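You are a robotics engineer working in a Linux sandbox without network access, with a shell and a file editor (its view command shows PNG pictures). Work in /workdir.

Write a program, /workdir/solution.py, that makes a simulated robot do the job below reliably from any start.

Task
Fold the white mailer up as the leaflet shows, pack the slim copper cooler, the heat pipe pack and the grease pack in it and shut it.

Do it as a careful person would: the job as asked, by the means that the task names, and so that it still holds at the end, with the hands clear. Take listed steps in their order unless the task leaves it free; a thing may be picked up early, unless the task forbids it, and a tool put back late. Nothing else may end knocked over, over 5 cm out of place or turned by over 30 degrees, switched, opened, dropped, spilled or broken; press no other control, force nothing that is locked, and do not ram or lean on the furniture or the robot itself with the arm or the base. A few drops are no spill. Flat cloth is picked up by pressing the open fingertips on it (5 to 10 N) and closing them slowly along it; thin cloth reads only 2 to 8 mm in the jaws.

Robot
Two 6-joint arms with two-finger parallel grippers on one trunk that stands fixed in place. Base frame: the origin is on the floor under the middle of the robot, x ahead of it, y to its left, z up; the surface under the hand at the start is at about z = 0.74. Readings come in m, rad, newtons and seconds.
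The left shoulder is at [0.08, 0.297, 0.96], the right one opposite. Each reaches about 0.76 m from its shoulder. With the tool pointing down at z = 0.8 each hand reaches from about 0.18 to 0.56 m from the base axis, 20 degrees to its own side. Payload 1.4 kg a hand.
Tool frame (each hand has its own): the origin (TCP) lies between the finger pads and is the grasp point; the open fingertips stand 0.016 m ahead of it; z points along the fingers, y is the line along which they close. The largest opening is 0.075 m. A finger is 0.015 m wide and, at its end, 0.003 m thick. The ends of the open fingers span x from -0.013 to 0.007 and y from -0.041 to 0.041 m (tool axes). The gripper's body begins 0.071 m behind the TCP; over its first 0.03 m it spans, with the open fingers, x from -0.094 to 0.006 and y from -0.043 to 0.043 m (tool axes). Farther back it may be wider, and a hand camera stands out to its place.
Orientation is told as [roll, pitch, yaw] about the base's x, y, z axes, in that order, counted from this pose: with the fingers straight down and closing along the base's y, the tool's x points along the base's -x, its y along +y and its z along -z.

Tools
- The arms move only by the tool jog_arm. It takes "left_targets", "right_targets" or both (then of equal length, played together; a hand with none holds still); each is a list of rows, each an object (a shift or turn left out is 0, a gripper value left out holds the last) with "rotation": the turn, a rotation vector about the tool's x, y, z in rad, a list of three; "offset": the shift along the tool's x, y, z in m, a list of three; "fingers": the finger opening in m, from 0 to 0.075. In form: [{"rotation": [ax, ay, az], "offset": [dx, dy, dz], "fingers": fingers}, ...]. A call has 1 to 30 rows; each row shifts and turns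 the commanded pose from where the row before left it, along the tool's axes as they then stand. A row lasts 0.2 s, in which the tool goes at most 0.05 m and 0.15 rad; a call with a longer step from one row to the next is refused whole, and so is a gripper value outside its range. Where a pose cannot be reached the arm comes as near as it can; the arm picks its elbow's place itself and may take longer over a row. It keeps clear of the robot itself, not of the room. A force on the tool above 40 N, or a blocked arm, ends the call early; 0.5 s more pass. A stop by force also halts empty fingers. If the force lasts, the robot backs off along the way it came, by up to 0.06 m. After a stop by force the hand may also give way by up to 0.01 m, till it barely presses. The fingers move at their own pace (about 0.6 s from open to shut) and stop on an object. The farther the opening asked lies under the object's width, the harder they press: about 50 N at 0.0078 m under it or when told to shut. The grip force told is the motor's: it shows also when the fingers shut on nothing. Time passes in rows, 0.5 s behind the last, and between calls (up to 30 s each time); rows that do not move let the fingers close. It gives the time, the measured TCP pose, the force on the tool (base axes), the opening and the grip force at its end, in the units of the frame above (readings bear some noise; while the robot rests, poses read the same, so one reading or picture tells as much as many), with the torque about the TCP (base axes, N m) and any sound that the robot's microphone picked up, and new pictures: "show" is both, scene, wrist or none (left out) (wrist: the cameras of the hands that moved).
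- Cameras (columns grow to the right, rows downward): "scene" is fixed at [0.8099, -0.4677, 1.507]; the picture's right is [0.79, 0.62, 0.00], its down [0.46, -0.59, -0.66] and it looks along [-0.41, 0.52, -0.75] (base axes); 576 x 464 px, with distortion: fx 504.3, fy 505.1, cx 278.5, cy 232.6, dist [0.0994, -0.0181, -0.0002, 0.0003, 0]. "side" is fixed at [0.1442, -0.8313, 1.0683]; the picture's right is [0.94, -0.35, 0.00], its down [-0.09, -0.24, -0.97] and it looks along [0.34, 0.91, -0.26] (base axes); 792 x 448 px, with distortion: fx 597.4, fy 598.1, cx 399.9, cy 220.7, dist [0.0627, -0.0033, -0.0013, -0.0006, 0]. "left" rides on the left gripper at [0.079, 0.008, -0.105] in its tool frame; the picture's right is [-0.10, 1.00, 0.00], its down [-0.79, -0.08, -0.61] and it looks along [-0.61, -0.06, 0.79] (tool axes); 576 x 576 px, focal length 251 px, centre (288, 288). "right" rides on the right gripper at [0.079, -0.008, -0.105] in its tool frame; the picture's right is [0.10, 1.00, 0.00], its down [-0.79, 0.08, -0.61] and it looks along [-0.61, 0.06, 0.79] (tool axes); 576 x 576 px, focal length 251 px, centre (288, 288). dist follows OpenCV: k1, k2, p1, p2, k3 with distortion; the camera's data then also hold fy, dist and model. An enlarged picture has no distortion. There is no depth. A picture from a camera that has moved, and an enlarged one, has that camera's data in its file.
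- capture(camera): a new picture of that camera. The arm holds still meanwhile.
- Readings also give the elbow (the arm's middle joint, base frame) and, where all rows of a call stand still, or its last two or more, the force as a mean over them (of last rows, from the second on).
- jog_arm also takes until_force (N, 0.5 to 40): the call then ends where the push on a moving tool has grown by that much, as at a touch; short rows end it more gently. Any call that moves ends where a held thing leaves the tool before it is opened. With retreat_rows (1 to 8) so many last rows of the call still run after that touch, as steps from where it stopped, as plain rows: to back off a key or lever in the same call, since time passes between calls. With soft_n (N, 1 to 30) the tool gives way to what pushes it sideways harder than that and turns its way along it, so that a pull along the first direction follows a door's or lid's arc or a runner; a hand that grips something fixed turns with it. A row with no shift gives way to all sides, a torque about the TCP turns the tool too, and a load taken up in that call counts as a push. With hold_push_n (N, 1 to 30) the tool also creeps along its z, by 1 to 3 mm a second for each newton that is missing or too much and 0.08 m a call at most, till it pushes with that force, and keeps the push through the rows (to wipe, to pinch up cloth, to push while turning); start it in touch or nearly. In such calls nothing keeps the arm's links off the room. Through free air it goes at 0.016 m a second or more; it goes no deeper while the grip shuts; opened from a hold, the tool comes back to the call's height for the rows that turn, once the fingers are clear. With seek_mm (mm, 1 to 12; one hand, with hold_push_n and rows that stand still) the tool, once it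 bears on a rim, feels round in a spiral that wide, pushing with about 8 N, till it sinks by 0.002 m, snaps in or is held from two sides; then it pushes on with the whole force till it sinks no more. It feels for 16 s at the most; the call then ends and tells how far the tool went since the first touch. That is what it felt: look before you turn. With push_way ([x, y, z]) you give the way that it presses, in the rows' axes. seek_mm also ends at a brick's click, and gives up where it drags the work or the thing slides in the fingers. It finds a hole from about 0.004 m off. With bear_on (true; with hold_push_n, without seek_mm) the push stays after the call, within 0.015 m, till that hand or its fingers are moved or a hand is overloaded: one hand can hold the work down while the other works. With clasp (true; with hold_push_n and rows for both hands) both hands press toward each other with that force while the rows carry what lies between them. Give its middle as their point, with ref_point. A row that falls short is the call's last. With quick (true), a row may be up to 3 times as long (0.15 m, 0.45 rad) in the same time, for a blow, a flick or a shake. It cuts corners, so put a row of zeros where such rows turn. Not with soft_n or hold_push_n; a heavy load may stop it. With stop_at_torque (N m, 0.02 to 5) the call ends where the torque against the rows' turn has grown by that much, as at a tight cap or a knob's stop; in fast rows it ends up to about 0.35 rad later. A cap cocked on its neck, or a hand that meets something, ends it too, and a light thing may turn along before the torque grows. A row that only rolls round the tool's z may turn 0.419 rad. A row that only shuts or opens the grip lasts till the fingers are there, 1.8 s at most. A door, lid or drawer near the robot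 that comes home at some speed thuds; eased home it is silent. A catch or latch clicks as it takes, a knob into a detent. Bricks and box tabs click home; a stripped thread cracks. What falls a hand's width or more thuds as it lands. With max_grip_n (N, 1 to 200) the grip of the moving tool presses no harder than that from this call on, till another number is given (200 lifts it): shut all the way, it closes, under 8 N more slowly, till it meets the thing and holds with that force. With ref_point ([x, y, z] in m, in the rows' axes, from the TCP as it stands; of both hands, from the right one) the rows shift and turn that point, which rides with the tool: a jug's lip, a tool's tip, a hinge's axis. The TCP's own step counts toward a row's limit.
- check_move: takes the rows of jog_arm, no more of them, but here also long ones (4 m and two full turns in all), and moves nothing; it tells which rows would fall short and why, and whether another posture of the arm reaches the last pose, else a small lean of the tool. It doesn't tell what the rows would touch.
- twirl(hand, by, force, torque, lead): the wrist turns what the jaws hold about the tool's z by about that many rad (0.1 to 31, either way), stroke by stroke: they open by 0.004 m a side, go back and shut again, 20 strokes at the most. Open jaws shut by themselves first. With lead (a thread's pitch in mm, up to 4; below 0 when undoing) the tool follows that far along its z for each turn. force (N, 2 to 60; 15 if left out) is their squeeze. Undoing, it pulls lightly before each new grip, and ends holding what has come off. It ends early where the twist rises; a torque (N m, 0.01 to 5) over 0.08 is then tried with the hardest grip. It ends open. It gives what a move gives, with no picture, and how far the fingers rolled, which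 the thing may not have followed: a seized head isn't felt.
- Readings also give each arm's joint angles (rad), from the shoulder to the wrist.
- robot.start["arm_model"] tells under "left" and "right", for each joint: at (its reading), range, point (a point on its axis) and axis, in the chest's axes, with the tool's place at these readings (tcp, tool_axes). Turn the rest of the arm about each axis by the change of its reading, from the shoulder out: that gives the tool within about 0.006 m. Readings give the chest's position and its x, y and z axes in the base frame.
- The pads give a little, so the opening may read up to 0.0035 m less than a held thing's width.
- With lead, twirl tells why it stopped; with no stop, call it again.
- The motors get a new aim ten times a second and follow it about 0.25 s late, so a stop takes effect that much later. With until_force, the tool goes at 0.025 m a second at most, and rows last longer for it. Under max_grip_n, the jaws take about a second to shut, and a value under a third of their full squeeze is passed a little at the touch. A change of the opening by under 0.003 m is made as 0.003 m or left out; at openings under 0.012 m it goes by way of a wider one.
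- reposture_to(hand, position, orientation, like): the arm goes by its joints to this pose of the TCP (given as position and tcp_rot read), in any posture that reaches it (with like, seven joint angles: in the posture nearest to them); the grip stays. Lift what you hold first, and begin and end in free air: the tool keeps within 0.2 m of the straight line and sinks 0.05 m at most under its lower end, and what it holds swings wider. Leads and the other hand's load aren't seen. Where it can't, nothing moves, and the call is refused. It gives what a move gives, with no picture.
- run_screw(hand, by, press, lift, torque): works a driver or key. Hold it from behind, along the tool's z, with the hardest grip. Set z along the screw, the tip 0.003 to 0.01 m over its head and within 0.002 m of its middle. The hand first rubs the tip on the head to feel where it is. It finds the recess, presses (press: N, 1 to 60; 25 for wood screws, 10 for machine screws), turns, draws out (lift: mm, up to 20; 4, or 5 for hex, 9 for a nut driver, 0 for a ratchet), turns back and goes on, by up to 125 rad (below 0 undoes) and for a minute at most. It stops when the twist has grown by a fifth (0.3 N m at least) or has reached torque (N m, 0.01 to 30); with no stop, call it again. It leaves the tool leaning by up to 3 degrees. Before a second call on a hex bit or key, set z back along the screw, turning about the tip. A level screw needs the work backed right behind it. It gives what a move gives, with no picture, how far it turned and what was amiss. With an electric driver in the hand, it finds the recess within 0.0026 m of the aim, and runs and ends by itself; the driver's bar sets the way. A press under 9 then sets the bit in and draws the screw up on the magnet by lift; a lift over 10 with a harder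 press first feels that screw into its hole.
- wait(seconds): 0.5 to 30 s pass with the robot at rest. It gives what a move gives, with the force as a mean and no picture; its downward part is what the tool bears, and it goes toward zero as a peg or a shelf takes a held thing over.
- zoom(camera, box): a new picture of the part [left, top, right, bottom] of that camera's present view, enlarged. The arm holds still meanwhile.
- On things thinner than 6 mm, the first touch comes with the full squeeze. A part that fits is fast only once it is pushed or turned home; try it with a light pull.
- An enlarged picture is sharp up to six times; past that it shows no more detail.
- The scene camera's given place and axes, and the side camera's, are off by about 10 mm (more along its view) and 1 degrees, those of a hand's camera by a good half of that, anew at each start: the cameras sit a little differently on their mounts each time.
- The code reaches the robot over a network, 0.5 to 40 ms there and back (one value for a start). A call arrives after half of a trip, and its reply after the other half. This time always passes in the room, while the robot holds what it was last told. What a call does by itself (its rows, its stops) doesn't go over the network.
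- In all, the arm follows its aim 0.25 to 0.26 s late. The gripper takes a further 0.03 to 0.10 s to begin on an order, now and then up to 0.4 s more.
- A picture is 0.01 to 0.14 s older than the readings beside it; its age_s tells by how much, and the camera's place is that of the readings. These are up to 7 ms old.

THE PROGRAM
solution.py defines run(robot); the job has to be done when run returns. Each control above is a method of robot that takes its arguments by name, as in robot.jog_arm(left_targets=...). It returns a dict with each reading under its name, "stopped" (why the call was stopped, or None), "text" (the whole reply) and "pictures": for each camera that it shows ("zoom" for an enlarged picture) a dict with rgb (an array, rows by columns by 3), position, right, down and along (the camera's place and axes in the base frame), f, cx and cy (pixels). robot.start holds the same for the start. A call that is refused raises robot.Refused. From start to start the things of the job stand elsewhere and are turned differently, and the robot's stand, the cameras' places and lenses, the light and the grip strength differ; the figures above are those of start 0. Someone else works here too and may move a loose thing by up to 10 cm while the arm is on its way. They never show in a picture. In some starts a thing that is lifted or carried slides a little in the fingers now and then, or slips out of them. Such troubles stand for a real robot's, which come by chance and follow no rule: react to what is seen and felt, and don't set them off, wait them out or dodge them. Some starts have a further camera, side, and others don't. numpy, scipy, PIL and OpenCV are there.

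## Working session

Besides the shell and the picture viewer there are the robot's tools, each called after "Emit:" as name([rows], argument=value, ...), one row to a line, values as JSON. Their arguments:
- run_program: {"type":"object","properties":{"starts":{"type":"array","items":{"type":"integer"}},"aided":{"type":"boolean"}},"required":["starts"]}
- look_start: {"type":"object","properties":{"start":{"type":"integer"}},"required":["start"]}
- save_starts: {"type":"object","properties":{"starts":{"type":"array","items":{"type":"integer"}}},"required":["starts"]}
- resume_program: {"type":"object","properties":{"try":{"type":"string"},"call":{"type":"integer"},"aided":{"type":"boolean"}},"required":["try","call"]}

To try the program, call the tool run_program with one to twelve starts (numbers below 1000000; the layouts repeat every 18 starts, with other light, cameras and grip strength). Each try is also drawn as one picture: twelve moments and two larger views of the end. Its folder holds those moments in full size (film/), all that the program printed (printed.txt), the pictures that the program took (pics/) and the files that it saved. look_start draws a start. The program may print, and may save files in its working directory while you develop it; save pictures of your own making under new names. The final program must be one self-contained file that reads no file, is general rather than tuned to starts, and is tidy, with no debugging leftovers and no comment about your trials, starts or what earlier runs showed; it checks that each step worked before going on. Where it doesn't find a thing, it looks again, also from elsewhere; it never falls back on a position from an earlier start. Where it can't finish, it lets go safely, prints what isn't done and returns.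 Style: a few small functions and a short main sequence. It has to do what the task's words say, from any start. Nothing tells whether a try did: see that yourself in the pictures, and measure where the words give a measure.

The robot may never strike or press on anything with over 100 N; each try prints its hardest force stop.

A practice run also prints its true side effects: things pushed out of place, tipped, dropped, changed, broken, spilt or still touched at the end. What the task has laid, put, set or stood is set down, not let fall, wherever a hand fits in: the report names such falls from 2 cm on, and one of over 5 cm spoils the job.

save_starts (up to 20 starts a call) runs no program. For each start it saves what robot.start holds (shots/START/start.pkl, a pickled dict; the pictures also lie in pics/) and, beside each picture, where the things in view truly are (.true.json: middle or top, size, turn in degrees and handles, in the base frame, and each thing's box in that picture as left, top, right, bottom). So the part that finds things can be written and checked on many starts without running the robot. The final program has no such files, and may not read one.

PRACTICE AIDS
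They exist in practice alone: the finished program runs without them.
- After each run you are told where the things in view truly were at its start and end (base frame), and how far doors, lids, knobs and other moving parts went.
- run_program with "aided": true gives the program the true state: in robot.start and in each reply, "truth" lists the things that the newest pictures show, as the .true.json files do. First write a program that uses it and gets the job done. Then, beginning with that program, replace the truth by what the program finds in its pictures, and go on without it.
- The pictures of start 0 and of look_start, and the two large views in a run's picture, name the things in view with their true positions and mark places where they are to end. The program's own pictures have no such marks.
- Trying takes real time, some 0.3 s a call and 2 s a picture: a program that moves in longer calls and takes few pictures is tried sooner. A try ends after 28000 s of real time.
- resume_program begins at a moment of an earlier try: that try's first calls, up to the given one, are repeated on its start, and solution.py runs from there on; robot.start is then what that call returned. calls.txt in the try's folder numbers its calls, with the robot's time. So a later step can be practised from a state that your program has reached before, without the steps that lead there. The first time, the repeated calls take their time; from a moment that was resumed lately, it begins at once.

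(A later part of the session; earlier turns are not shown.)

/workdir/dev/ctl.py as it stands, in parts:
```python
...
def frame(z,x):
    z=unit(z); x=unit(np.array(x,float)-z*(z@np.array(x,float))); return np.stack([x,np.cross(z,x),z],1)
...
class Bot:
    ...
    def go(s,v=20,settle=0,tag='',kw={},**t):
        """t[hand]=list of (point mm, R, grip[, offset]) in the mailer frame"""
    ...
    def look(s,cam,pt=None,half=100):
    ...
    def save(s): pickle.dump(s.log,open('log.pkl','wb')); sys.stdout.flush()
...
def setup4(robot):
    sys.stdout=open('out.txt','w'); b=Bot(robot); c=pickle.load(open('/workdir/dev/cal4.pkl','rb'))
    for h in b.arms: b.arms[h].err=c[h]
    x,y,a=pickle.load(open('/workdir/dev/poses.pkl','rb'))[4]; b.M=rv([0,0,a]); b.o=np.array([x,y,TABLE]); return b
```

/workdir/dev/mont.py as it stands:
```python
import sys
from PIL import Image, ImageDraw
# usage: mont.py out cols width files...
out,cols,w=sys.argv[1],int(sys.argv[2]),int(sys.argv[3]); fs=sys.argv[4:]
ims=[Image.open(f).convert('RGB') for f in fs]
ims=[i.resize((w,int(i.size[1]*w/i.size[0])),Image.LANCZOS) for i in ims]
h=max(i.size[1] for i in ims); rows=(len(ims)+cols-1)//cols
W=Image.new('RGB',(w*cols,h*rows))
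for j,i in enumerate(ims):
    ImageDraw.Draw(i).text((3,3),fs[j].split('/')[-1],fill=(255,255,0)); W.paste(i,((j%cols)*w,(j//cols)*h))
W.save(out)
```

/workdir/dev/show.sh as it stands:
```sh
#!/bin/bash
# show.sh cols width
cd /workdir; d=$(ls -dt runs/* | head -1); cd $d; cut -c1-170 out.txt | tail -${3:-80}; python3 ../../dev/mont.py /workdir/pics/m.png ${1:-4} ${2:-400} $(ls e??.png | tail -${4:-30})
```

```bash
/workdir/dev/show.sh 4 300
```

```text
 l [-60.   0. 100.] err [ 0.6 -5.  -2.1] F [-3.8 -6.8  0.7] q [ 28.  25. 105.  37.  73.  30.] w 0.0 t 3
 r [250.  -5. 100.] err [-0.2 -1.2 -3.4] F [-0.4  1.2  3.4] q [  9.  19. 111.  45.  75.  11.] w 75.0 t 3
 l [-60.   0.  10.] err [ 0.9 -2.5  0.7] F [-1.7 -6.3  1.4] q [ 27.  37. 111.  21.  73.  30.] w 0.0 t 6
 r [245.  -5.  10.] err [ 0.4  0.1 -0.6] F [ 0.7  4.5 -2.1] q [ 10.  30. 118.  26.  76.  12.] w 75.0 t 6
 l [-60.   0. -20.] err [ 2.2 -4.2 20.7] F [-3.2 -0.9 17.7] q [ 27.  39. 111.  19.  72.  30.] w 0.0 t 7
 r [243.  -5.  -4.] err [ 0.8 -1.5  2.8] F [1.2 1.5 9.5] q [ 11.  32. 119.  24.  76.  13.] w 74.9 t 7
 r [218.  -5.  -3.] err [19.4 -1.5  1.9] F [ 5.7 -7.6  5.6] q [ 14.  32. 118.  25.  80.  16.] w 75.0 t 9
  >> e01  | ([0.359, 0.013, 0.741], -90.0, 0)
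 r [218.  -5.   6.] err [16.3 -0.9 -4.3] F [ 3.1  0.8 -5.8] q [ 14.  32. 117.  25.  80.  17.] w 75.0 t 10
  >> e02  | ([0.359, 0.013, 0.741], -90.0, 0)
 r [218.  -5.  10.] err [16.2 -1.  -4.1] F [ 2.4 -0.3 -6. ] q [ 14.  31. 117.  26.  80.  17.] w 75.0 t 11
  >> e03 ROW=1.6 RWT=0.4 | ([0.359, 0.013, 0.741], -90.0, 0)
 r [218.  -5.  14.] err [16.4 -1.7 -4.3] F [ 2.8  0.9 -4.8] q [ 14.  31. 117.  27.  80.  17.] w 75.0 t 12
  >> e04 RIW=0.9 ROW=2.6 RWT=1.2 | ([0.359, 0.013, 0.741], -90.0, 0)
 r [218.  -5.  18.] err [15.8 -1.2 -3.9] F [ 3.  -0.4 -5.8] q [ 14.  30. 117.  28.  80.  17.] w 75.0 t 13
  >> e05 RIW=1.6 ROW=3.5 RWT=1.9 | ([0.359, 0.013, 0.741], -90.0, 0)
 r [218.  -5.  22.] err [15.4 -1.3 -4.6] F [ 3.3  0.1 -4.3] q [ 14.  30. 117.  28.  80.  17.] w 75.0 t 14
  >> e06 RIW=2.2 ROW=4.4 RWT=2.5 | ([0.359, 0.013, 0.741], -90.0, 0)
 r [216.  -5.  28.] err [15.9 -0.5 -4.1] F [ 2.9  0.2 -4.6] q [ 15.  28. 116.  29.  80.  17.] w 75.0 t 16
  >> e07 RIW=3.5 ROW=6 RWT=3.9 | ([0.359, 0.013, 0.741], -90.0, 0)
 r [214.  -5.  35.] err [16.2 -1.2 -2.9] F [ 4.2  0.1 -5.1] q [ 15.  27. 116.  31.  80.  17.] w 75.0 t 17
  >> e08 RIW=5 ROW=8 RWT=6 | ([0.359, 0.013, 0.741], -90.0, 0)
```

View /workdir/pics/m.png

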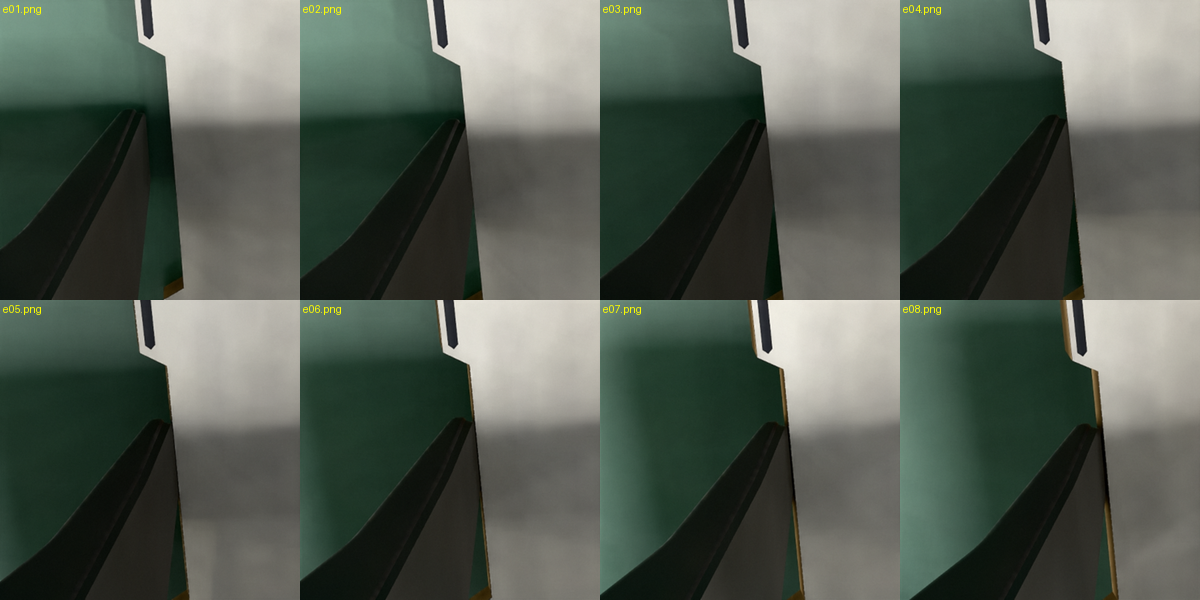

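```bash
cd /workdir; cat > solution.py <<'EOF'
import sys; sys.path.insert(0,'/workdir/dev')
from ctl import *
def run(robot):
    b=setup4(robot); d=np.radians; c=lambda a:np.cos(d(a)); s=lambda a:np.sin(d(a))
    RL=frame([0.7,0,-1],[0,-1,0])
    RF=lambda al:frame([0,c(al),-s(al)],[1,0,0]); HI=[.001,.038,.016]
    see=lambda:b.look('side',[0,-40,40],90)
    R=RF(78)
    b.go(v=40,left=([-70,35,100],RL,0.0),right=([50,-132,100],R,0.075,HI))
    b.go(left=([-70,35,10],RL,0.0),right=([50,-132,10],R,0.075,HI),settle=1)
    b.go(left=([-70,35,-20],RL,0.0),right=([50,-130,-4],R,0.075,HI))
    b.go(v=8,right=([50,-110,-1],R,0.075,HI))
    arc=lambda a,r,R,g=0.075,off=HI:([50,-56.5-r*c(a),r*s(a)],R,g,off)
    b.go(v=6,right=[arc(a,54,R) for a in (10,20,30)]); see()
    b.go(v=6,right=[arc(a,54,R) for a in (40,50)]); see()
    b.go(right=arc(45,90,R)); see()
    robot.wait(seconds=10); see()
    R=RF(60)
    b.go(right=([50,-140,8],R,0.075,HI))
    for A in (70,90,110,130):
        b.go(v=10,right=[arc(a,56,R) for a in range(10,A+1,10)]); see()
        b.go(v=10,right=[arc(a,56,R) for a in range(A,9,-10)]); see()
    robot.wait(seconds=10); see()
    robot.wait(seconds=30); see()
    b.save()
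EOF
```

```text
(no output)
```

Emit:
run_program(starts=[4], aided=true)

```text
start 4: the program ran to its end; ended at 92 s after 34 calls; force stops 0; side effects: parcel is still touched; picture: runs/010_start4/film.png
truly, at the start (base frame, m): white mailer middle [0.359, 0.013, 0.741], turned -90.0 degrees; slim copper cooler middle [0.464, 0.322, 0.748], turned 128.0 degrees; white mailer inside top [0.363, 0.013, 0.743], turned -90.0 degrees; heat pipe pack middle [0.448, -0.297, 0.748], turned -32.0 degrees; grease pack middle [0.633, 0.233, 0.748], turned -173.0 degrees; white mailer right outer wall middle [0.358, -0.115, 0.741], turned to -0.0 degrees (shut 90.0, open 0.0); white mailer right front ear middle [0.269, -0.101, 0.741], turned to -0.0 degrees (shut 90.0, open 0.0); white mailer right wall top middle [0.358, -0.152, 0.741], turned to 0.0 degrees (shut 90.0, open 0.0); white mailer right inner wall middle [0.358, -0.189, 0.741], turned to 0.0 degrees (shut 90.0, open 0.0); white mailer right back ear middle [0.448, -0.103, 0.741], turned to 0.0 degrees (shut 90.0, open 0.0); white mailer front wall middle [0.269, 0.014, 0.741], turned to 0.0 degrees (shut 90.0, open 0.0); white mailer back wall middle [0.45, 0.012, 0.741], turned to -0.0 degrees (shut 90.0, open 0.0); white mailer right lid wing middle [0.538, -0.096, 0.741], turned to 0.0 degrees (shut 90.0, open 0.0); white mailer left front ear middle [0.271, 0.129, 0.741], turned to -0.0 degrees (shut 90.0, open 0.0); white mailer lid middle [0.539, 0.011, 0.741], turned to -0.0 degrees (shut 90.0, open 0.0); white mailer left outer wall middle [0.361, 0.14, 0.741], turned to -0.0 degrees (shut 90.0, open 0.0)
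truly, at the end (base frame, m): white mailer middle [0.362, 0.008, 0.741], turned -90.0 degrees; slim copper cooler middle [0.464, 0.322, 0.748], turned 128.0 degrees; white mailer inside top [0.366, 0.008, 0.743], turned -90.0 degrees; heat pipe pack middle [0.448, -0.297, 0.748], turned -32.0 degrees; grease pack middle [0.633, 0.233, 0.748], turned -173.0 degrees; white mailer left back ear middle [0.451, 0.123, 0.742], turned to 0.0 degrees (shut 90.0, open 0.0); white mailer left outer wall middle [0.362, 0.136, 0.741], turned to 0.0 degrees (shut 90.0, open 0.0); white mailer front wall middle [0.272, 0.008, 0.742], turned to 0.8 degrees (shut 90.0, open 0.0); white mailer right front ear middle [0.273, -0.107, 0.742], turned to 0.0 degrees (shut 90.0, open 0.0); white mailer back wall middle [0.453, 0.008, 0.741], turned to 0.0 degrees (shut 90.0, open 0.0); white mailer left wall top middle [0.362, 0.173, 0.742], turned to -0.0 degrees (shut 90.0, open 0.0); white mailer right outer wall middle [0.362, -0.119, 0.742], turned to -0.0 degrees (shut 90.0, open 0.0); white mailer left inner wall middle [0.362, 0.21, 0.742], turned to -0.0 degrees (shut 90.0, open 0.0); white mailer left front ear middle [0.273, 0.123, 0.742], turned to -0.0 degrees (shut 90.0, open 0.0); white mailer left lid wing middle [0.541, 0.115, 0.742], turned to 0.0 degrees (shut 90.0, open 0.0); white mailer right wall top middle [0.362, -0.156, 0.742], turned to 0.0 degrees (shut 90.0, open 0.0)
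truly, parts that move: white mailer right outer wall turns from 90 (shut) to 0 (open) degrees: -0 at the start, -0 to -0 on the way, -0 at the end; white mailer right front ear turns from 90 (shut) to 0 (open) degrees: -0 at the start, -0 to -0 on the way, 0 at the end; white mailer right wall top turns from 90 (shut) to 0 (open) degrees: 0 at the start, 0 to 0 on the way, 0 at the end; white mailer right inner wall turns from 90 (shut) to 0 (open) degrees: 0 at the start, 0 to 0 on the way, 0 at the end; white mailer right back ear turns from 90 (shut) to 0 (open) degrees: 0 at the start, 0 to 0 on the way, 0 at the end; white mailer front wall turns from 90 (shut) to 0 (open) degrees: 0 at the start, 0 to 0.8 on the way, 0.8 at the end; white mailer back wall turns from 90 (shut) to 0 (open) degrees: -0 at the start, -0 to -0 on the way, 0 at the end; white mailer right lid wing turns from 90 (shut) to 0 (open) degrees: 0 at the start, 0 to 0 on the way, 0 at the end
```

```bash
/workdir/dev/show.sh 4 400
```

```text
 l [-70.  35. 100.] err [-0.4 -4.3 -1.2] F [-2.6 -7.2  1.3] q [ 18.  29. 105.  31.  57.  22.] w 0.0 t 5
 r [  50. -132.  100.] err [ 1.1  0.1 -1. ] F [0.5 1.2 3.4] q [ 63.  20. 107.  44. 101. -26.] w 75.0 t 5
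 l [-70.  35.  10.] err [ 0.2  0.8 -0.1] F [-0.7 -5.1  1.8] q [ 17.  42. 109.  14.  57.  22.] w 0.0 t 7
 r [  50. -132.   10.] err [ 1.1 -0.4 -1.2] F [ 5.6 -1.7  1. ] q [ 64.  32. 115.  25. 101. -25.] w 75.0 t 7
 l [-70.  35. -20.] err [ 3.5  3.8 21.3] F [-4.  -6.3 12.8] q [ 17.  44. 108.  12.  54.  22.] w 0.0 t 8
 r [  50. -130.   -4.] err [ 1.8 -1.8  4. ] F [-0.8 -0.7 10.8] q [ 64.  33. 115.  24. 101. -26.] w 74.9 t 8
 r [  50. -110.   -1.] err [  3.6 -15.9   1.3] F [ 5.2 -7.1  3.2] q [ 61.  35. 112.  27.  98. -28.] w 75.0 t 10
 r [  50.  -103.3   27. ] err [-0.5 -6.3 -4.1] F [-0.7  0.2 -4.9] q [ 60.  32. 110.  30.  99. -30.] w 75.0 t 12
  >> e01 FW=0.8 | ([0.361, 0.01, 0.741], -90.0, 0)
 r [ 50.  -91.2  41.4] err [ 0.1 -6.1 -3.6] F [-1.4 -1.  -4.4] q [ 58.  31. 107.  33.  99. -32.] w 75.0 t 13
  >> e02 FW=0.8 | ([0.361, 0.01, 0.741], -90.0, 0)
 r [  50.  -120.1   63.6] err [ 0.9 -1.4 -1.5] F [-6.8  3.9 -2.3] q [ 62.  25. 110.  37. 101. -27.] w 75.0 t 15
  >> e03 FW=0.8 | ([0.361, 0.01, 0.741], -90.0, 0)
  >> e04 FW=0.8 | ([0.361, 0.01, 0.741], -90.0, 0)
 r [  50. -140.    8.] err [ 3.6  5.7 20.7] F [ 0.  -0.1  2.9] q [ 69.  26. 119.  24. 111. -21.] w 75.0 t 27
 r [ 50.  -75.7  52.6] err [-0.7 14.8 12. ] F [ 0.1 -0.3 -3.6] q [ 58.  27. 108.  31. 109. -32.] w 75.0 t 29
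  >> e05 FW=0.8 | ([0.361, 0.01, 0.741], -90.0, 0)
 r [  50.  -111.6    9.7] err [ 1.2  8.8 18. ] F [-0.1  0.4  3.9] q [ 65.  28. 116.  23. 111. -25.] w 75.0 t 32
  >> e06 FW=0.8 | ([0.361, 0.01, 0.741], -90.0, 0)
 r [ 50.  -56.5  56. ] err [-2.2 15.8 11.7] F [ 5.4 -4.4  1. ] q [ 56.  28. 105.  30. 109. -35.] w 75.0 t 34
  >> e07 FW=0.8 | ([0.361, 0.009, 0.741], -90.0, 0)
 r [  50.  -111.6    9.7] err [ 1.6  8.5 18.4] F [0.5 1.  4.5] q [ 65.  28. 116.  23. 111. -26.] w 75.0 t 37
  >> e08 FW=0.8 | ([0.362, 0.009, 0.741], -90.0, 0)
 r [ 50.  -37.3  52.6] err [-0.7 13.6  7.8] F [ 6.8 -5.2  1. ] q [ 54.  31. 103.  30. 108. -37.] w 75.0 t 40
  >> e09 FW=0.8 | ([0.362, 0.009, 0.741], -90.0, 0)
 r [  50.  -111.6    9.7] err [ 1.2  7.8 18. ] F [0.9 1.1 3. ] q [ 65.  28. 116.  23. 111. -26.] w 75.0 t 44
  >> e10 FW=0.8 | ([0.362, 0.009, 0.741], -90.0, 0)
 r [ 50.  -20.5  42.9] err [ 0.6 11.9  4.7] F [ 6.  -5.5  1.2] q [ 52.  34. 102.  28. 108. -39.] w 75.0 t 47
  >> e11 FW=0.8 | ([0.362, 0.009, 0.741], -90.0, 0)
 r [  50.  -111.6    9.7] err [ 1.3  9.8 18.4] F [-0.   0.7  3.9] q [ 64.  28. 116.  23. 111. -26.] w 75.0 t 51
  >> e12 FW=0.8 | ([0.362, 0.009, 0.741], -90.0, 0)
  >> e13 FW=0.8 | ([0.362, 0.009, 0.741], -90.0, 0)
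  >> e14 FW=0.8 | ([0.362, 0.008, 0.741], -90.0, 0)
```

View /workdir/pics/m.png

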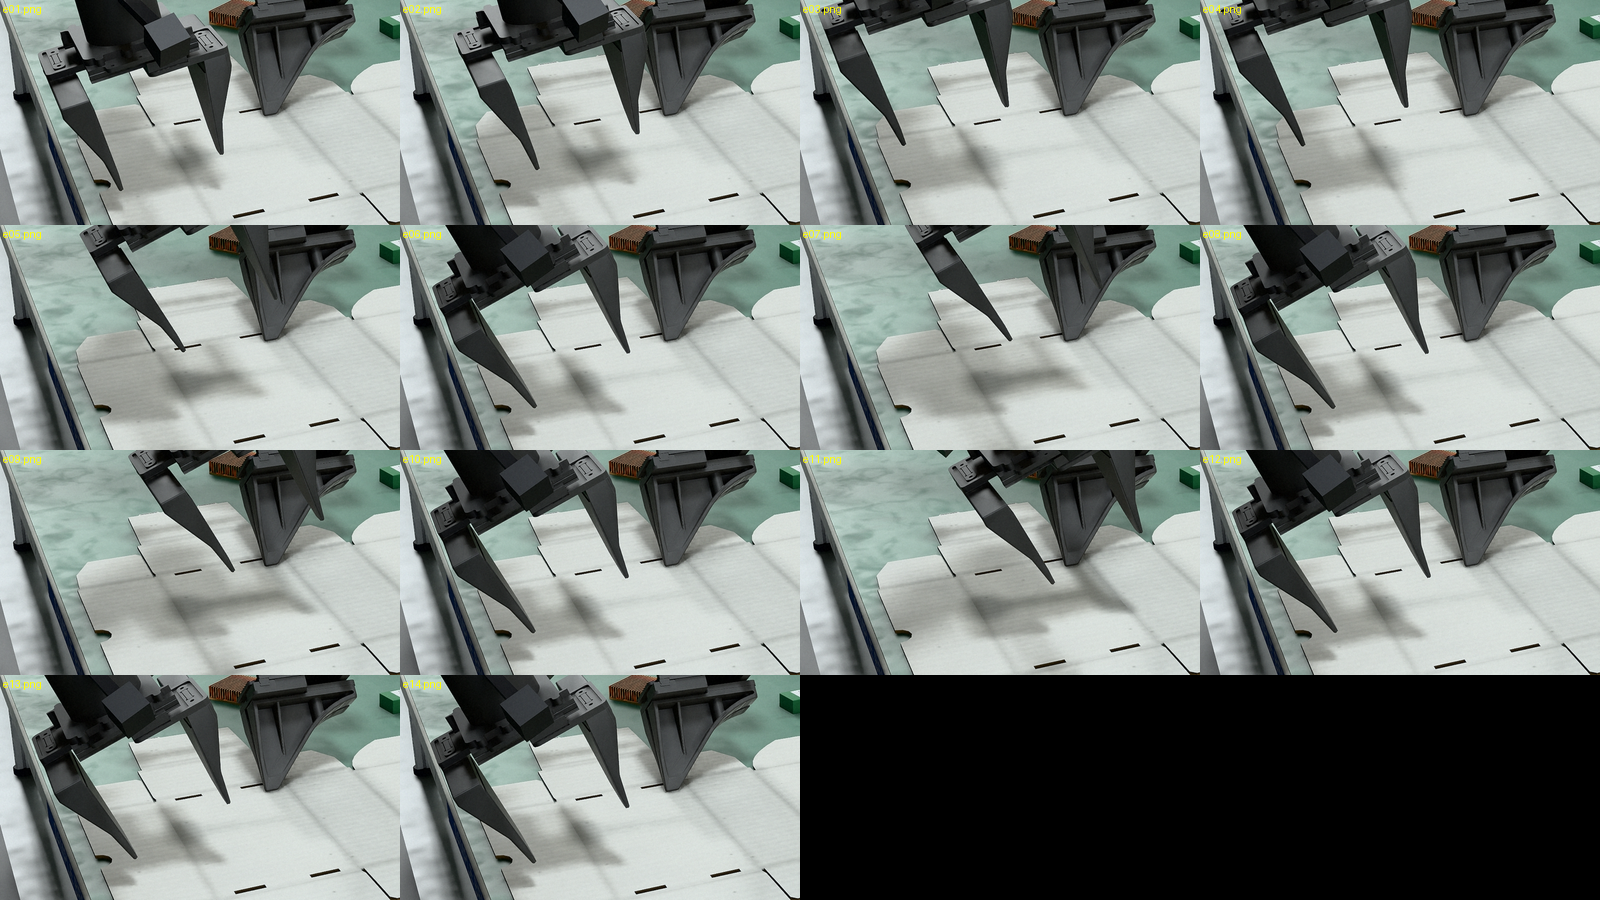

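```bash
cd /workdir; cat dev/kin.py dev/blank.py dev/ctl.py; cat solution.py; cat dev/show.sh
```

```text
import numpy as np
from scipy.spatial.transform import Rotation as Rot
J=[0,1,3,4,5,6]
def rv(v):
    t=np.sqrt(v[0]*v[0]+v[1]*v[1]+v[2]*v[2])
    if t<1e-12: return np.eye(3)
    x,y,z=v[0]/t,v[1]/t,v[2]/t; c,s=np.cos(t),np.sin(t); C=1-c
    return np.array([[c+x*x*C,x*y*C-z*s,x*z*C+y*s],[y*x*C+z*s,c+y*y*C,y*z*C-x*s],[z*x*C-y*s,z*y*C+x*s,c+z*z*C]])
def lg(R): return Rot.from_matrix(R).as_rotvec()
class Chain:
    def __init__(s,m,chest):
        s.at=np.array(m['at'])[J]; s.lim=np.array(m['range'])[J]
        s.pt=np.array(m['point'])[J]+chest; a=np.array(m['axis'])[J]; s.ax=a/np.linalg.norm(a,axis=1)[:,None]
        s.p=np.array(m['tcp'])+chest; u,_,v=np.linalg.svd(np.array(m['tool_axes']).T); s.R=u@v
    def fk(s,q,full=False):
        R=np.eye(3); t=np.zeros(3); P=[];A=[]
        for i in range(6):
            P.append(R@s.pt[i]+t); A.append(R@s.ax[i])
            Ri=rv(s.ax[i]*(q[i]-s.at[i])); t=t+R@(s.pt[i]-Ri@s.pt[i]); R=R@Ri
        p=R@s.p+t
        return (p,R@s.R,np.array(P),np.array(A)) if full else (p,R@s.R)
    def jac(s,q):
        p,R,P,A=s.fk(q,True); return p,R,np.vstack([np.cross(A,p-P).T,A.T])
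    def ik(s,p,R,q,it=30,m=0.0):
        q=np.array(q,float)
        for _ in range(it):
            pp,RR,Jc=s.jac(q); e=np.r_[p-pp,0.15*lg(R@RR.T)]; Jc[3:]*=0.15
            if e@e<1e-11: break
            dq=Jc.T@np.linalg.solve(Jc@Jc.T+1e-5*np.eye(6),e); dq*=min(1,0.4/max(1e-9,abs(dq).max()))
            q=np.clip(q+dq,s.lim[:,0]+m,s.lim[:,1]-m)
        return q,float(np.sqrt(e@e))
import numpy as np, cv2
from kin import rv, lg
TABLE=0.74; T=0.003
def mir(P): return [(-x,y) for x,y in P[::-1]]
EAR=[(90,59.5),(139,59.5),(142.7,63),(142.7,105.7),(117.5,119.7),(90,122)]
HALF=[(0,-113.5),(5.3,-114.9),(9.1,-118.7),(10.5,-124),(90.5,-124),(90.5,-122),(117.5,-119.7),(142.7,-105.7),(142.7,-63),(139,-59.5),(139,-57.8),
 (162.2,-57.8),(162.2,-53.7),(168,-53.5),(234.5,-50.5),(234.5,-40),(238,-38),(238,-21),(234.5,-19),(234.5,19),(238,21),(238,38),(234.5,40),(234.5,50.5),(168,53.5),(162.2,53.7),(162.2,57.8),(139,57.8),
 (139,59.5),(142.7,63),(142.7,105.7),(117.5,119.7),(90.5,122),(90.5,125),(82,125.5),(91,128),(101,133),(111.5,141),(124,153),(141,173),(141,206.5),(82.7,227),(82.7,234.5),(77.7,234.5),(77.7,274),(75,284.5),(67.3,292.3),(56.7,295.3),(0,295.3)]
OUT=np.array(HALF+mir(HALF)[1:-1])/1e3
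def samples(poly,step=0.005,minlen=0.008):
    P=[];D=[]
    for a,b in zip(poly,np.roll(poly,-1,0)):
        L=np.linalg.norm(b-a)
        if L<minlen: continue
        n=max(1,int(L/step))
        for k in range(n): P.append(a+(b-a)*(k+.5)/n); D.append((b-a)/L)
    return np.array(P),np.array(D)
def camR(c): return np.stack([c['right'],c['down'],c['along']],1)
def project(c,P,R=None,t=None):
    R=camR(c) if R is None else R; t=c['position'] if t is None else t
    d=(P-t)@R; z=np.maximum(d[...,2],1e-3); x=d[...,0]/z; y=d[...,1]/z
    if c.get('dist') is not None:
        k1,k2,p1,p2,k3=c['dist']; r=np.minimum(x*x+y*y,2.0); k=1+r*(k1+r*(k2+r*k3))
        x,y=x*k+2*p1*x*y+p2*(r+2*x*x),y*k+p1*(r+2*y*y)+2*p2*x*y
    return np.stack([c['cx']-0.5+c['f']*x,c['cy']-0.5+c.get('fy',c['f'])*y],-1)
def samp(im,uv): return cv2.remap(im,uv[...,0].astype('f4'),uv[...,1].astype('f4'),cv2.INTER_LINEAR,borderMode=cv2.BORDER_REPLICATE)
def fit_cam(c,P,D,R,t,ranges=(24,14,8,4,3,3),mask=None):
    im=cv2.GaussianBlur(c['rgb'].min(2).astype('f4'),(0,0),0.6); H,W=im.shape
    for rg in ranges:
        uv=project(c,P,R,t); e=project(c,P+D*1e-3,R,t)-uv; e/=np.linalg.norm(e,axis=1)[:,None]+1e-9
        n=np.stack([-e[:,1],e[:,0]],1)
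        ok=(((P-t)@R)[:,2]>0.03)&(uv>3).all(1)&(uv[:,0]<W-4)&(uv[:,1]<H-4)
        s=np.arange(-rg-1,rg+1.01,0.5); prof=samp(im,uv[:,None]+s[None,:,None]*n[:,None])
        g=prof[:,:-4]-prof[:,4:]; k=np.clip(g.argmax(1),1,g.shape[1]-2); i=np.arange(len(k))
        a,b,cc=g[i,k-1],g[i,k],g[i,k+1]; off=s[k+2]+0.5*np.clip(0.5*(a-cc)/np.minimum(a-2*b+cc,-1e-6),-1,1)
        ok&=b>25
        q=uv+off[:,None]*n
        if mask is not None: ok&=samp(mask,q[:,None])[:,0]<0.5
        for it in range(4):
            u0=project(c,P,R,t); r=((q-u0)*n).sum(1)
            Jm=np.stack([((project(c,P,R@rv(d[3:]),t+d[:3])-u0)*n).sum(1)/1e-5 for d in np.eye(6)*1e-5],1)
            w=ok/(1+(r/max(0.6,rg/4))**2)**2
            Hs=(Jm.T*w)@Jm; dx=np.linalg.solve(Hs+np.diag([1e4]*3+[300]*3),(Jm.T*w)@r); t=t+dx[:3]; R=R@rv(dx[3:])
    good=ok&(abs(r)<1.2)
    return R,t,Hs,good,r,q
import sys,pickle
import numpy as np, cv2
from PIL import Image
from kin import *
from blank import project,camR,TABLE
from lib0 import rpy2R
np.set_printoptions(precision=1,suppress=True,linewidth=200)
PLAY=np.radians([0.35,1.3,0.9,1.2,1.1,1.0])
TIP=np.array([0.001,0,0.016])
def unit(v): v=np.array(v,float); return v/np.linalg.norm(v)
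def frame(z,x):
    z=unit(z); x=unit(np.array(x,float)-z*(z@np.array(x,float))); return np.stack([x,np.cross(z,x),z],1)
class Arm(Chain):
    def __init__(s,name,start):
        Chain.__init__(s,start['arm_model'][name],np.array([0,0,0.96])); s.name=name
        s.lim=s.lim+np.radians([[3,-3],[3,-3],[3,-3],[5,-5],[5,-5],[3,-3]])
        s.err=np.zeros(17); s.read(start); s.aim=s.q.copy(); s.cmd=s.fk(s.aim); s.grip=start[name+'_grip_width']
    def read(s,r):
        s.q=np.array(r[s.name+'_joint angles'])[J]; s.width=r[s.name+'_grip_width']; s.force=np.array(r[s.name+'_ft_force'])
    def sag(s,q):
        p,R,P,A=s.fk(q,True); c=p+R@[-.044,0,-.09]; d=np.zeros(6)
        for i in(3,4): d[i]=0.075*A[i]@np.cross(c-P[i],[0,0,-1.])
        return d
    def true(s,q=None,e=None):
        q=s.q if q is None else q; e=s.err if e is None else e
        p,R=s.fk(q+e[:6]+s.sag(q)); B=rv([e[9],e[10],0])
        return B@(p-s.pt[0])+s.pt[0]+e[6:9],B@R
    def solve(s,p,R,q):
        e=s.err; B=rv([e[9],e[10],0]); d=e[:6]+s.sag(q); lim=s.lim; s.lim=lim+d[:,None]
        q2,miss=s.ik(B.T@(p-e[6:9]-s.pt[0])+s.pt[0],B.T@R,q+d); s.lim=lim
        return q2-e[:6]-s.sag(q2-d),miss
    def rows(s,qs,grips,comp=1.0):
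        side=np.clip((s.aim-s.q)/PLAY,-1,1); last=s.q; out=[]
        for q,g in zip(qs,grips):
            side=np.clip(side+(q-last)/0.003,-1,1); last=q; s.aim=q+PLAY*side*comp; out.append(s.row(s.aim,g))
        return out
    def row(s,aim,g=None):
        p,R=s.fk(aim); p0,R0=s.cmd; s.cmd=(p,R); s.aim=aim
        row={'offset':(R0.T@(p-p0)).tolist(),'rotation':lg(R0.T@R).tolist()}
        if g is not None: row['fingers']=s.grip=float(g)
        return row
class Bot:
    def __init__(s,robot):
        s.r=robot; s.last=dict(robot.start); s.log=[]; s.k=0
        st=robot.start if 'arm_model' in robot.start else None
        s.L=Arm('left',st); s.R=Arm('right',st); s.arms={'left':s.L,'right':s.R}
        s.M=np.eye(3); s.o=np.zeros(3); s.goal={}
    def send(s,rows,**kw):
        rows={h:[dict(offset=(np.array(r['offset'])).tolist(),rotation=r['rotation'],**({'fingers':r['fingers']} if 'fingers' in r else {})) for r in v] for h,v in rows.items()}
        n=len(next(iter(rows.values())))
        for i in range(0,n,30):
            r=s.r.jog_arm(**{h+'_targets':v[i:i+30] for h,v in rows.items()},**kw); s.last.update(r)
            for a in s.arms.values(): a.read(r)
            if r['stopped']: print('STOPPED',r['stopped'])
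            for line in r['text'].split('\n'):
                if not line.startswith(('left','right','clock','chest')): print('   MSG',line[:200])
        return r
    def tip(s,h,off=TIP):
        p,R=s.arms[h].true(); return s.M.T@(p+R@off-s.o)*1e3
    def go(s,v=20,settle=0,tag='',kw={},**t):
        """t[hand]=list of (point mm, R, grip[, offset]) in the mailer frame"""
        n=None; P={}
        for h,w in t.items():
            a=s.arms[h]; w=w if isinstance(w,list) else [w]; P[h]=w
        K=len(next(iter(P.values()))); Q={h:[] for h in P}; G={h:[] for h in P}
        cur={h:s.goal.get(h) or s.arms[h].true() for h in P}; q={h:s.arms[h].q for h in P}
        for k in range(K):
            n=1; seg={}
            for h,w in P.items():
                pt,R,g=w[k][:3]; off=np.array(w[k][3]) if len(w[k])>3 else TIP
                R=s.M@R; p1=s.o+s.M@np.array(pt)/1e3; p0=cur[h][0]+cur[h][1]@off; d=lg(cur[h][1].T@R)
                seg[h]=(p0,p1,cur[h][1],d,off,g); cur[h]=(p1-R@off,R)
                n=max(n,int(np.ceil(np.linalg.norm(p1-p0)*1e3/v)),int(np.ceil(np.linalg.norm(d)/0.085)))
            for h,(p0,p1,R0,d,off,g) in seg.items():
                for i in range(1,n+1):
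                    R=R0@rv(d*i/n); q[h],miss=s.arms[h].solve(p0+(p1-p0)*i/n-R@off,R,q[h]); Q[h].append(q[h]); G[h].append(g)
                if miss>1e-3: print('   UNREACHABLE',h,k,miss,np.degrees(q[h]))
        rows={}
        for h in P:
            a=s.arms[h]
            if h in s.goal: a.q=s.gq[h] if s.pressing.get(h) else a.q
            rows[h]=a.rows(Q[h]+Q[h][-1:],G[h]+G[h][-1:]); s.goal[h]=cur[h]; s.gq[h]=Q[h][-1]
        m=[max(int(np.ceil(max(np.linalg.norm(rows[h][i]['offset'])/0.048,np.linalg.norm(rows[h][i]['rotation'])/0.145))) for h in rows) for i in range(len(rows[h]))]
        rows={h:[x for r,k in zip(v_,m) for x in split(r,max(k,1))] for h,v_ in rows.items()}
        s.send(rows,**kw)
        for _ in range(settle):
            rows={}
            for h in P:
                a=s.arms[h]; e=s.gq[h]-a.q; lead=a.aim-a.q
                aim=np.where(abs(e)<0.0015,a.q+0.7*lead,np.where(e*lead>0,a.aim+e,s.gq[h]+PLAY*np.sign(e)*0.85))
                rows[h]=split(a.row(aim),2)
            s.send(rows)
        for h,w in P.items():
            off=np.array(w[-1][3]) if len(w[-1])>3 else TIP; a=s.arms[h]
            print(tag,h[0],np.array(w[-1][0],float),'err',s.tip(h,off)-w[-1][0],'F',s.M.T@a.force,'q',np.degrees(a.q).round(),'w %.1f t %.0f'%(a.width*1e3,s.last['clock']))
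    gq={}; pressing={'left':1,'right':1}
    def note(s,name,p,r):
        s.log.append((name,p,{k:v for k,v in s.last.items() if k not in('pictures','arm_model')},r.get('truth')))
        Image.fromarray(p['rgb']).save(name+'.png'); o={t['name'][13:]:t['now'] for t in r.get('truth',[]) if 'now' in t}
        m=[t for t in r.get('truth',[]) if t['name']=='white mailer']; sh=lambda n:''.join(w[0] for w in n.split()).upper()
        print('  >>',name,' '.join(f'{sh(k)}={v:.0f}' if abs(v)>5 else f'{sh(k)}={v:.1f}' for k,v in sorted(o.items()) if abs(v)>0.25),'|',*[(t['centre'],t['yaw'],t['tilt']) for t in m]); return o
    def look(s,cam,pt=None,half=100):
        s.k+=1; name=f'e{s.k:02d}'
        if pt is None: r=s.r.capture(camera=cam); return s.note(name,r['pictures'][cam],r)
        if cam in s.arms:
            p,R=s.arms[cam].true(); sg=1 if cam=='left' else -1
            c=dict(position=p+R@[.079,.008*sg,-.105],right=R@[-.1*sg,1,0],down=R@[-.79,-.08*sg,-.61],along=R@[-.61,-.06*sg,.79],f=251,cx=288,cy=288); H=W=576
        else: c=s.r.start['pictures'][cam]; H,W=c['rgb'].shape[:2]
        P=s.o+s.M@np.array(pt)/1e3; u,v=project(c,P); k=c['f']*half/1e3/((P-c['position'])@c['along'])
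        r=s.r.zoom(camera=cam,box=[int(max(0,u-k)),int(max(0,v-k)),int(min(W,u+k)),int(min(H,v+k))]); return s.note(name,r['pictures']['zoom'],r)
    def save(s): pickle.dump(s.log,open('log.pkl','wb')); sys.stdout.flush()
def split(r,k):
    d=np.array(r['rotation'])/k; return [dict(r,offset=(rv(d*i).T@np.array(r['offset'])/k).tolist(),rotation=d.tolist()) for i in range(k)]
def setup4(robot):
    sys.stdout=open('out.txt','w'); b=Bot(robot); c=pickle.load(open('/workdir/dev/cal4.pkl','rb'))
    for h in b.arms: b.arms[h].err=c[h]
    x,y,a=pickle.load(open('/workdir/dev/poses.pkl','rb'))[4]; b.M=rv([0,0,a]); b.o=np.array([x,y,TABLE]); return b
import sys; sys.path.insert(0,'/workdir/dev')
from ctl import *
def run(robot):
    b=setup4(robot); d=np.radians; c=lambda a:np.cos(d(a)); s=lambda a:np.sin(d(a))
    RL=frame([0.7,0,-1],[0,-1,0])
    RF=lambda al:frame([0,c(al),-s(al)],[1,0,0]); HI=[.001,.038,.016]
    see=lambda:b.look('side',[0,-40,40],90)
    R=RF(78)
    b.go(v=40,left=([-70,35,100],RL,0.0),right=([50,-132,100],R,0.075,HI))
    b.go(left=([-70,35,10],RL,0.0),right=([50,-132,10],R,0.075,HI),settle=1)
    b.go(left=([-70,35,-20],RL,0.0),right=([50,-130,-4],R,0.075,HI))
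    b.go(v=8,right=([50,-110,-1],R,0.075,HI))
    arc=lambda a,r,R,g=0.075,off=HI:([50,-56.5-r*c(a),r*s(a)],R,g,off)
    b.go(v=6,right=[arc(a,54,R) for a in (10,20,30)]); see()
    b.go(v=6,right=[arc(a,54,R) for a in (40,50)]); see()
    b.go(right=arc(45,90,R)); see()
    robot.wait(seconds=10); see()
    R=RF(60)
    b.go(right=([50,-140,8],R,0.075,HI))
    for A in (70,90,110,130):
        b.go(v=10,right=[arc(a,56,R) for a in range(10,A+1,10)]); see()
        b.go(v=10,right=[arc(a,56,R) for a in range(A,9,-10)]); see()
    robot.wait(seconds=10); see()
    robot.wait(seconds=30); see()
    b.save()
#!/bin/bash
# show.sh cols width
cd /workdir; d=$(ls -dt runs/* | head -1); cd $d; cut -c1-170 out.txt | tail -${3:-80}; python3 ../../dev/mont.py /workdir/pics/m.png ${1:-4} ${2:-400} $(ls e??.png | tail -${4:-30})
```

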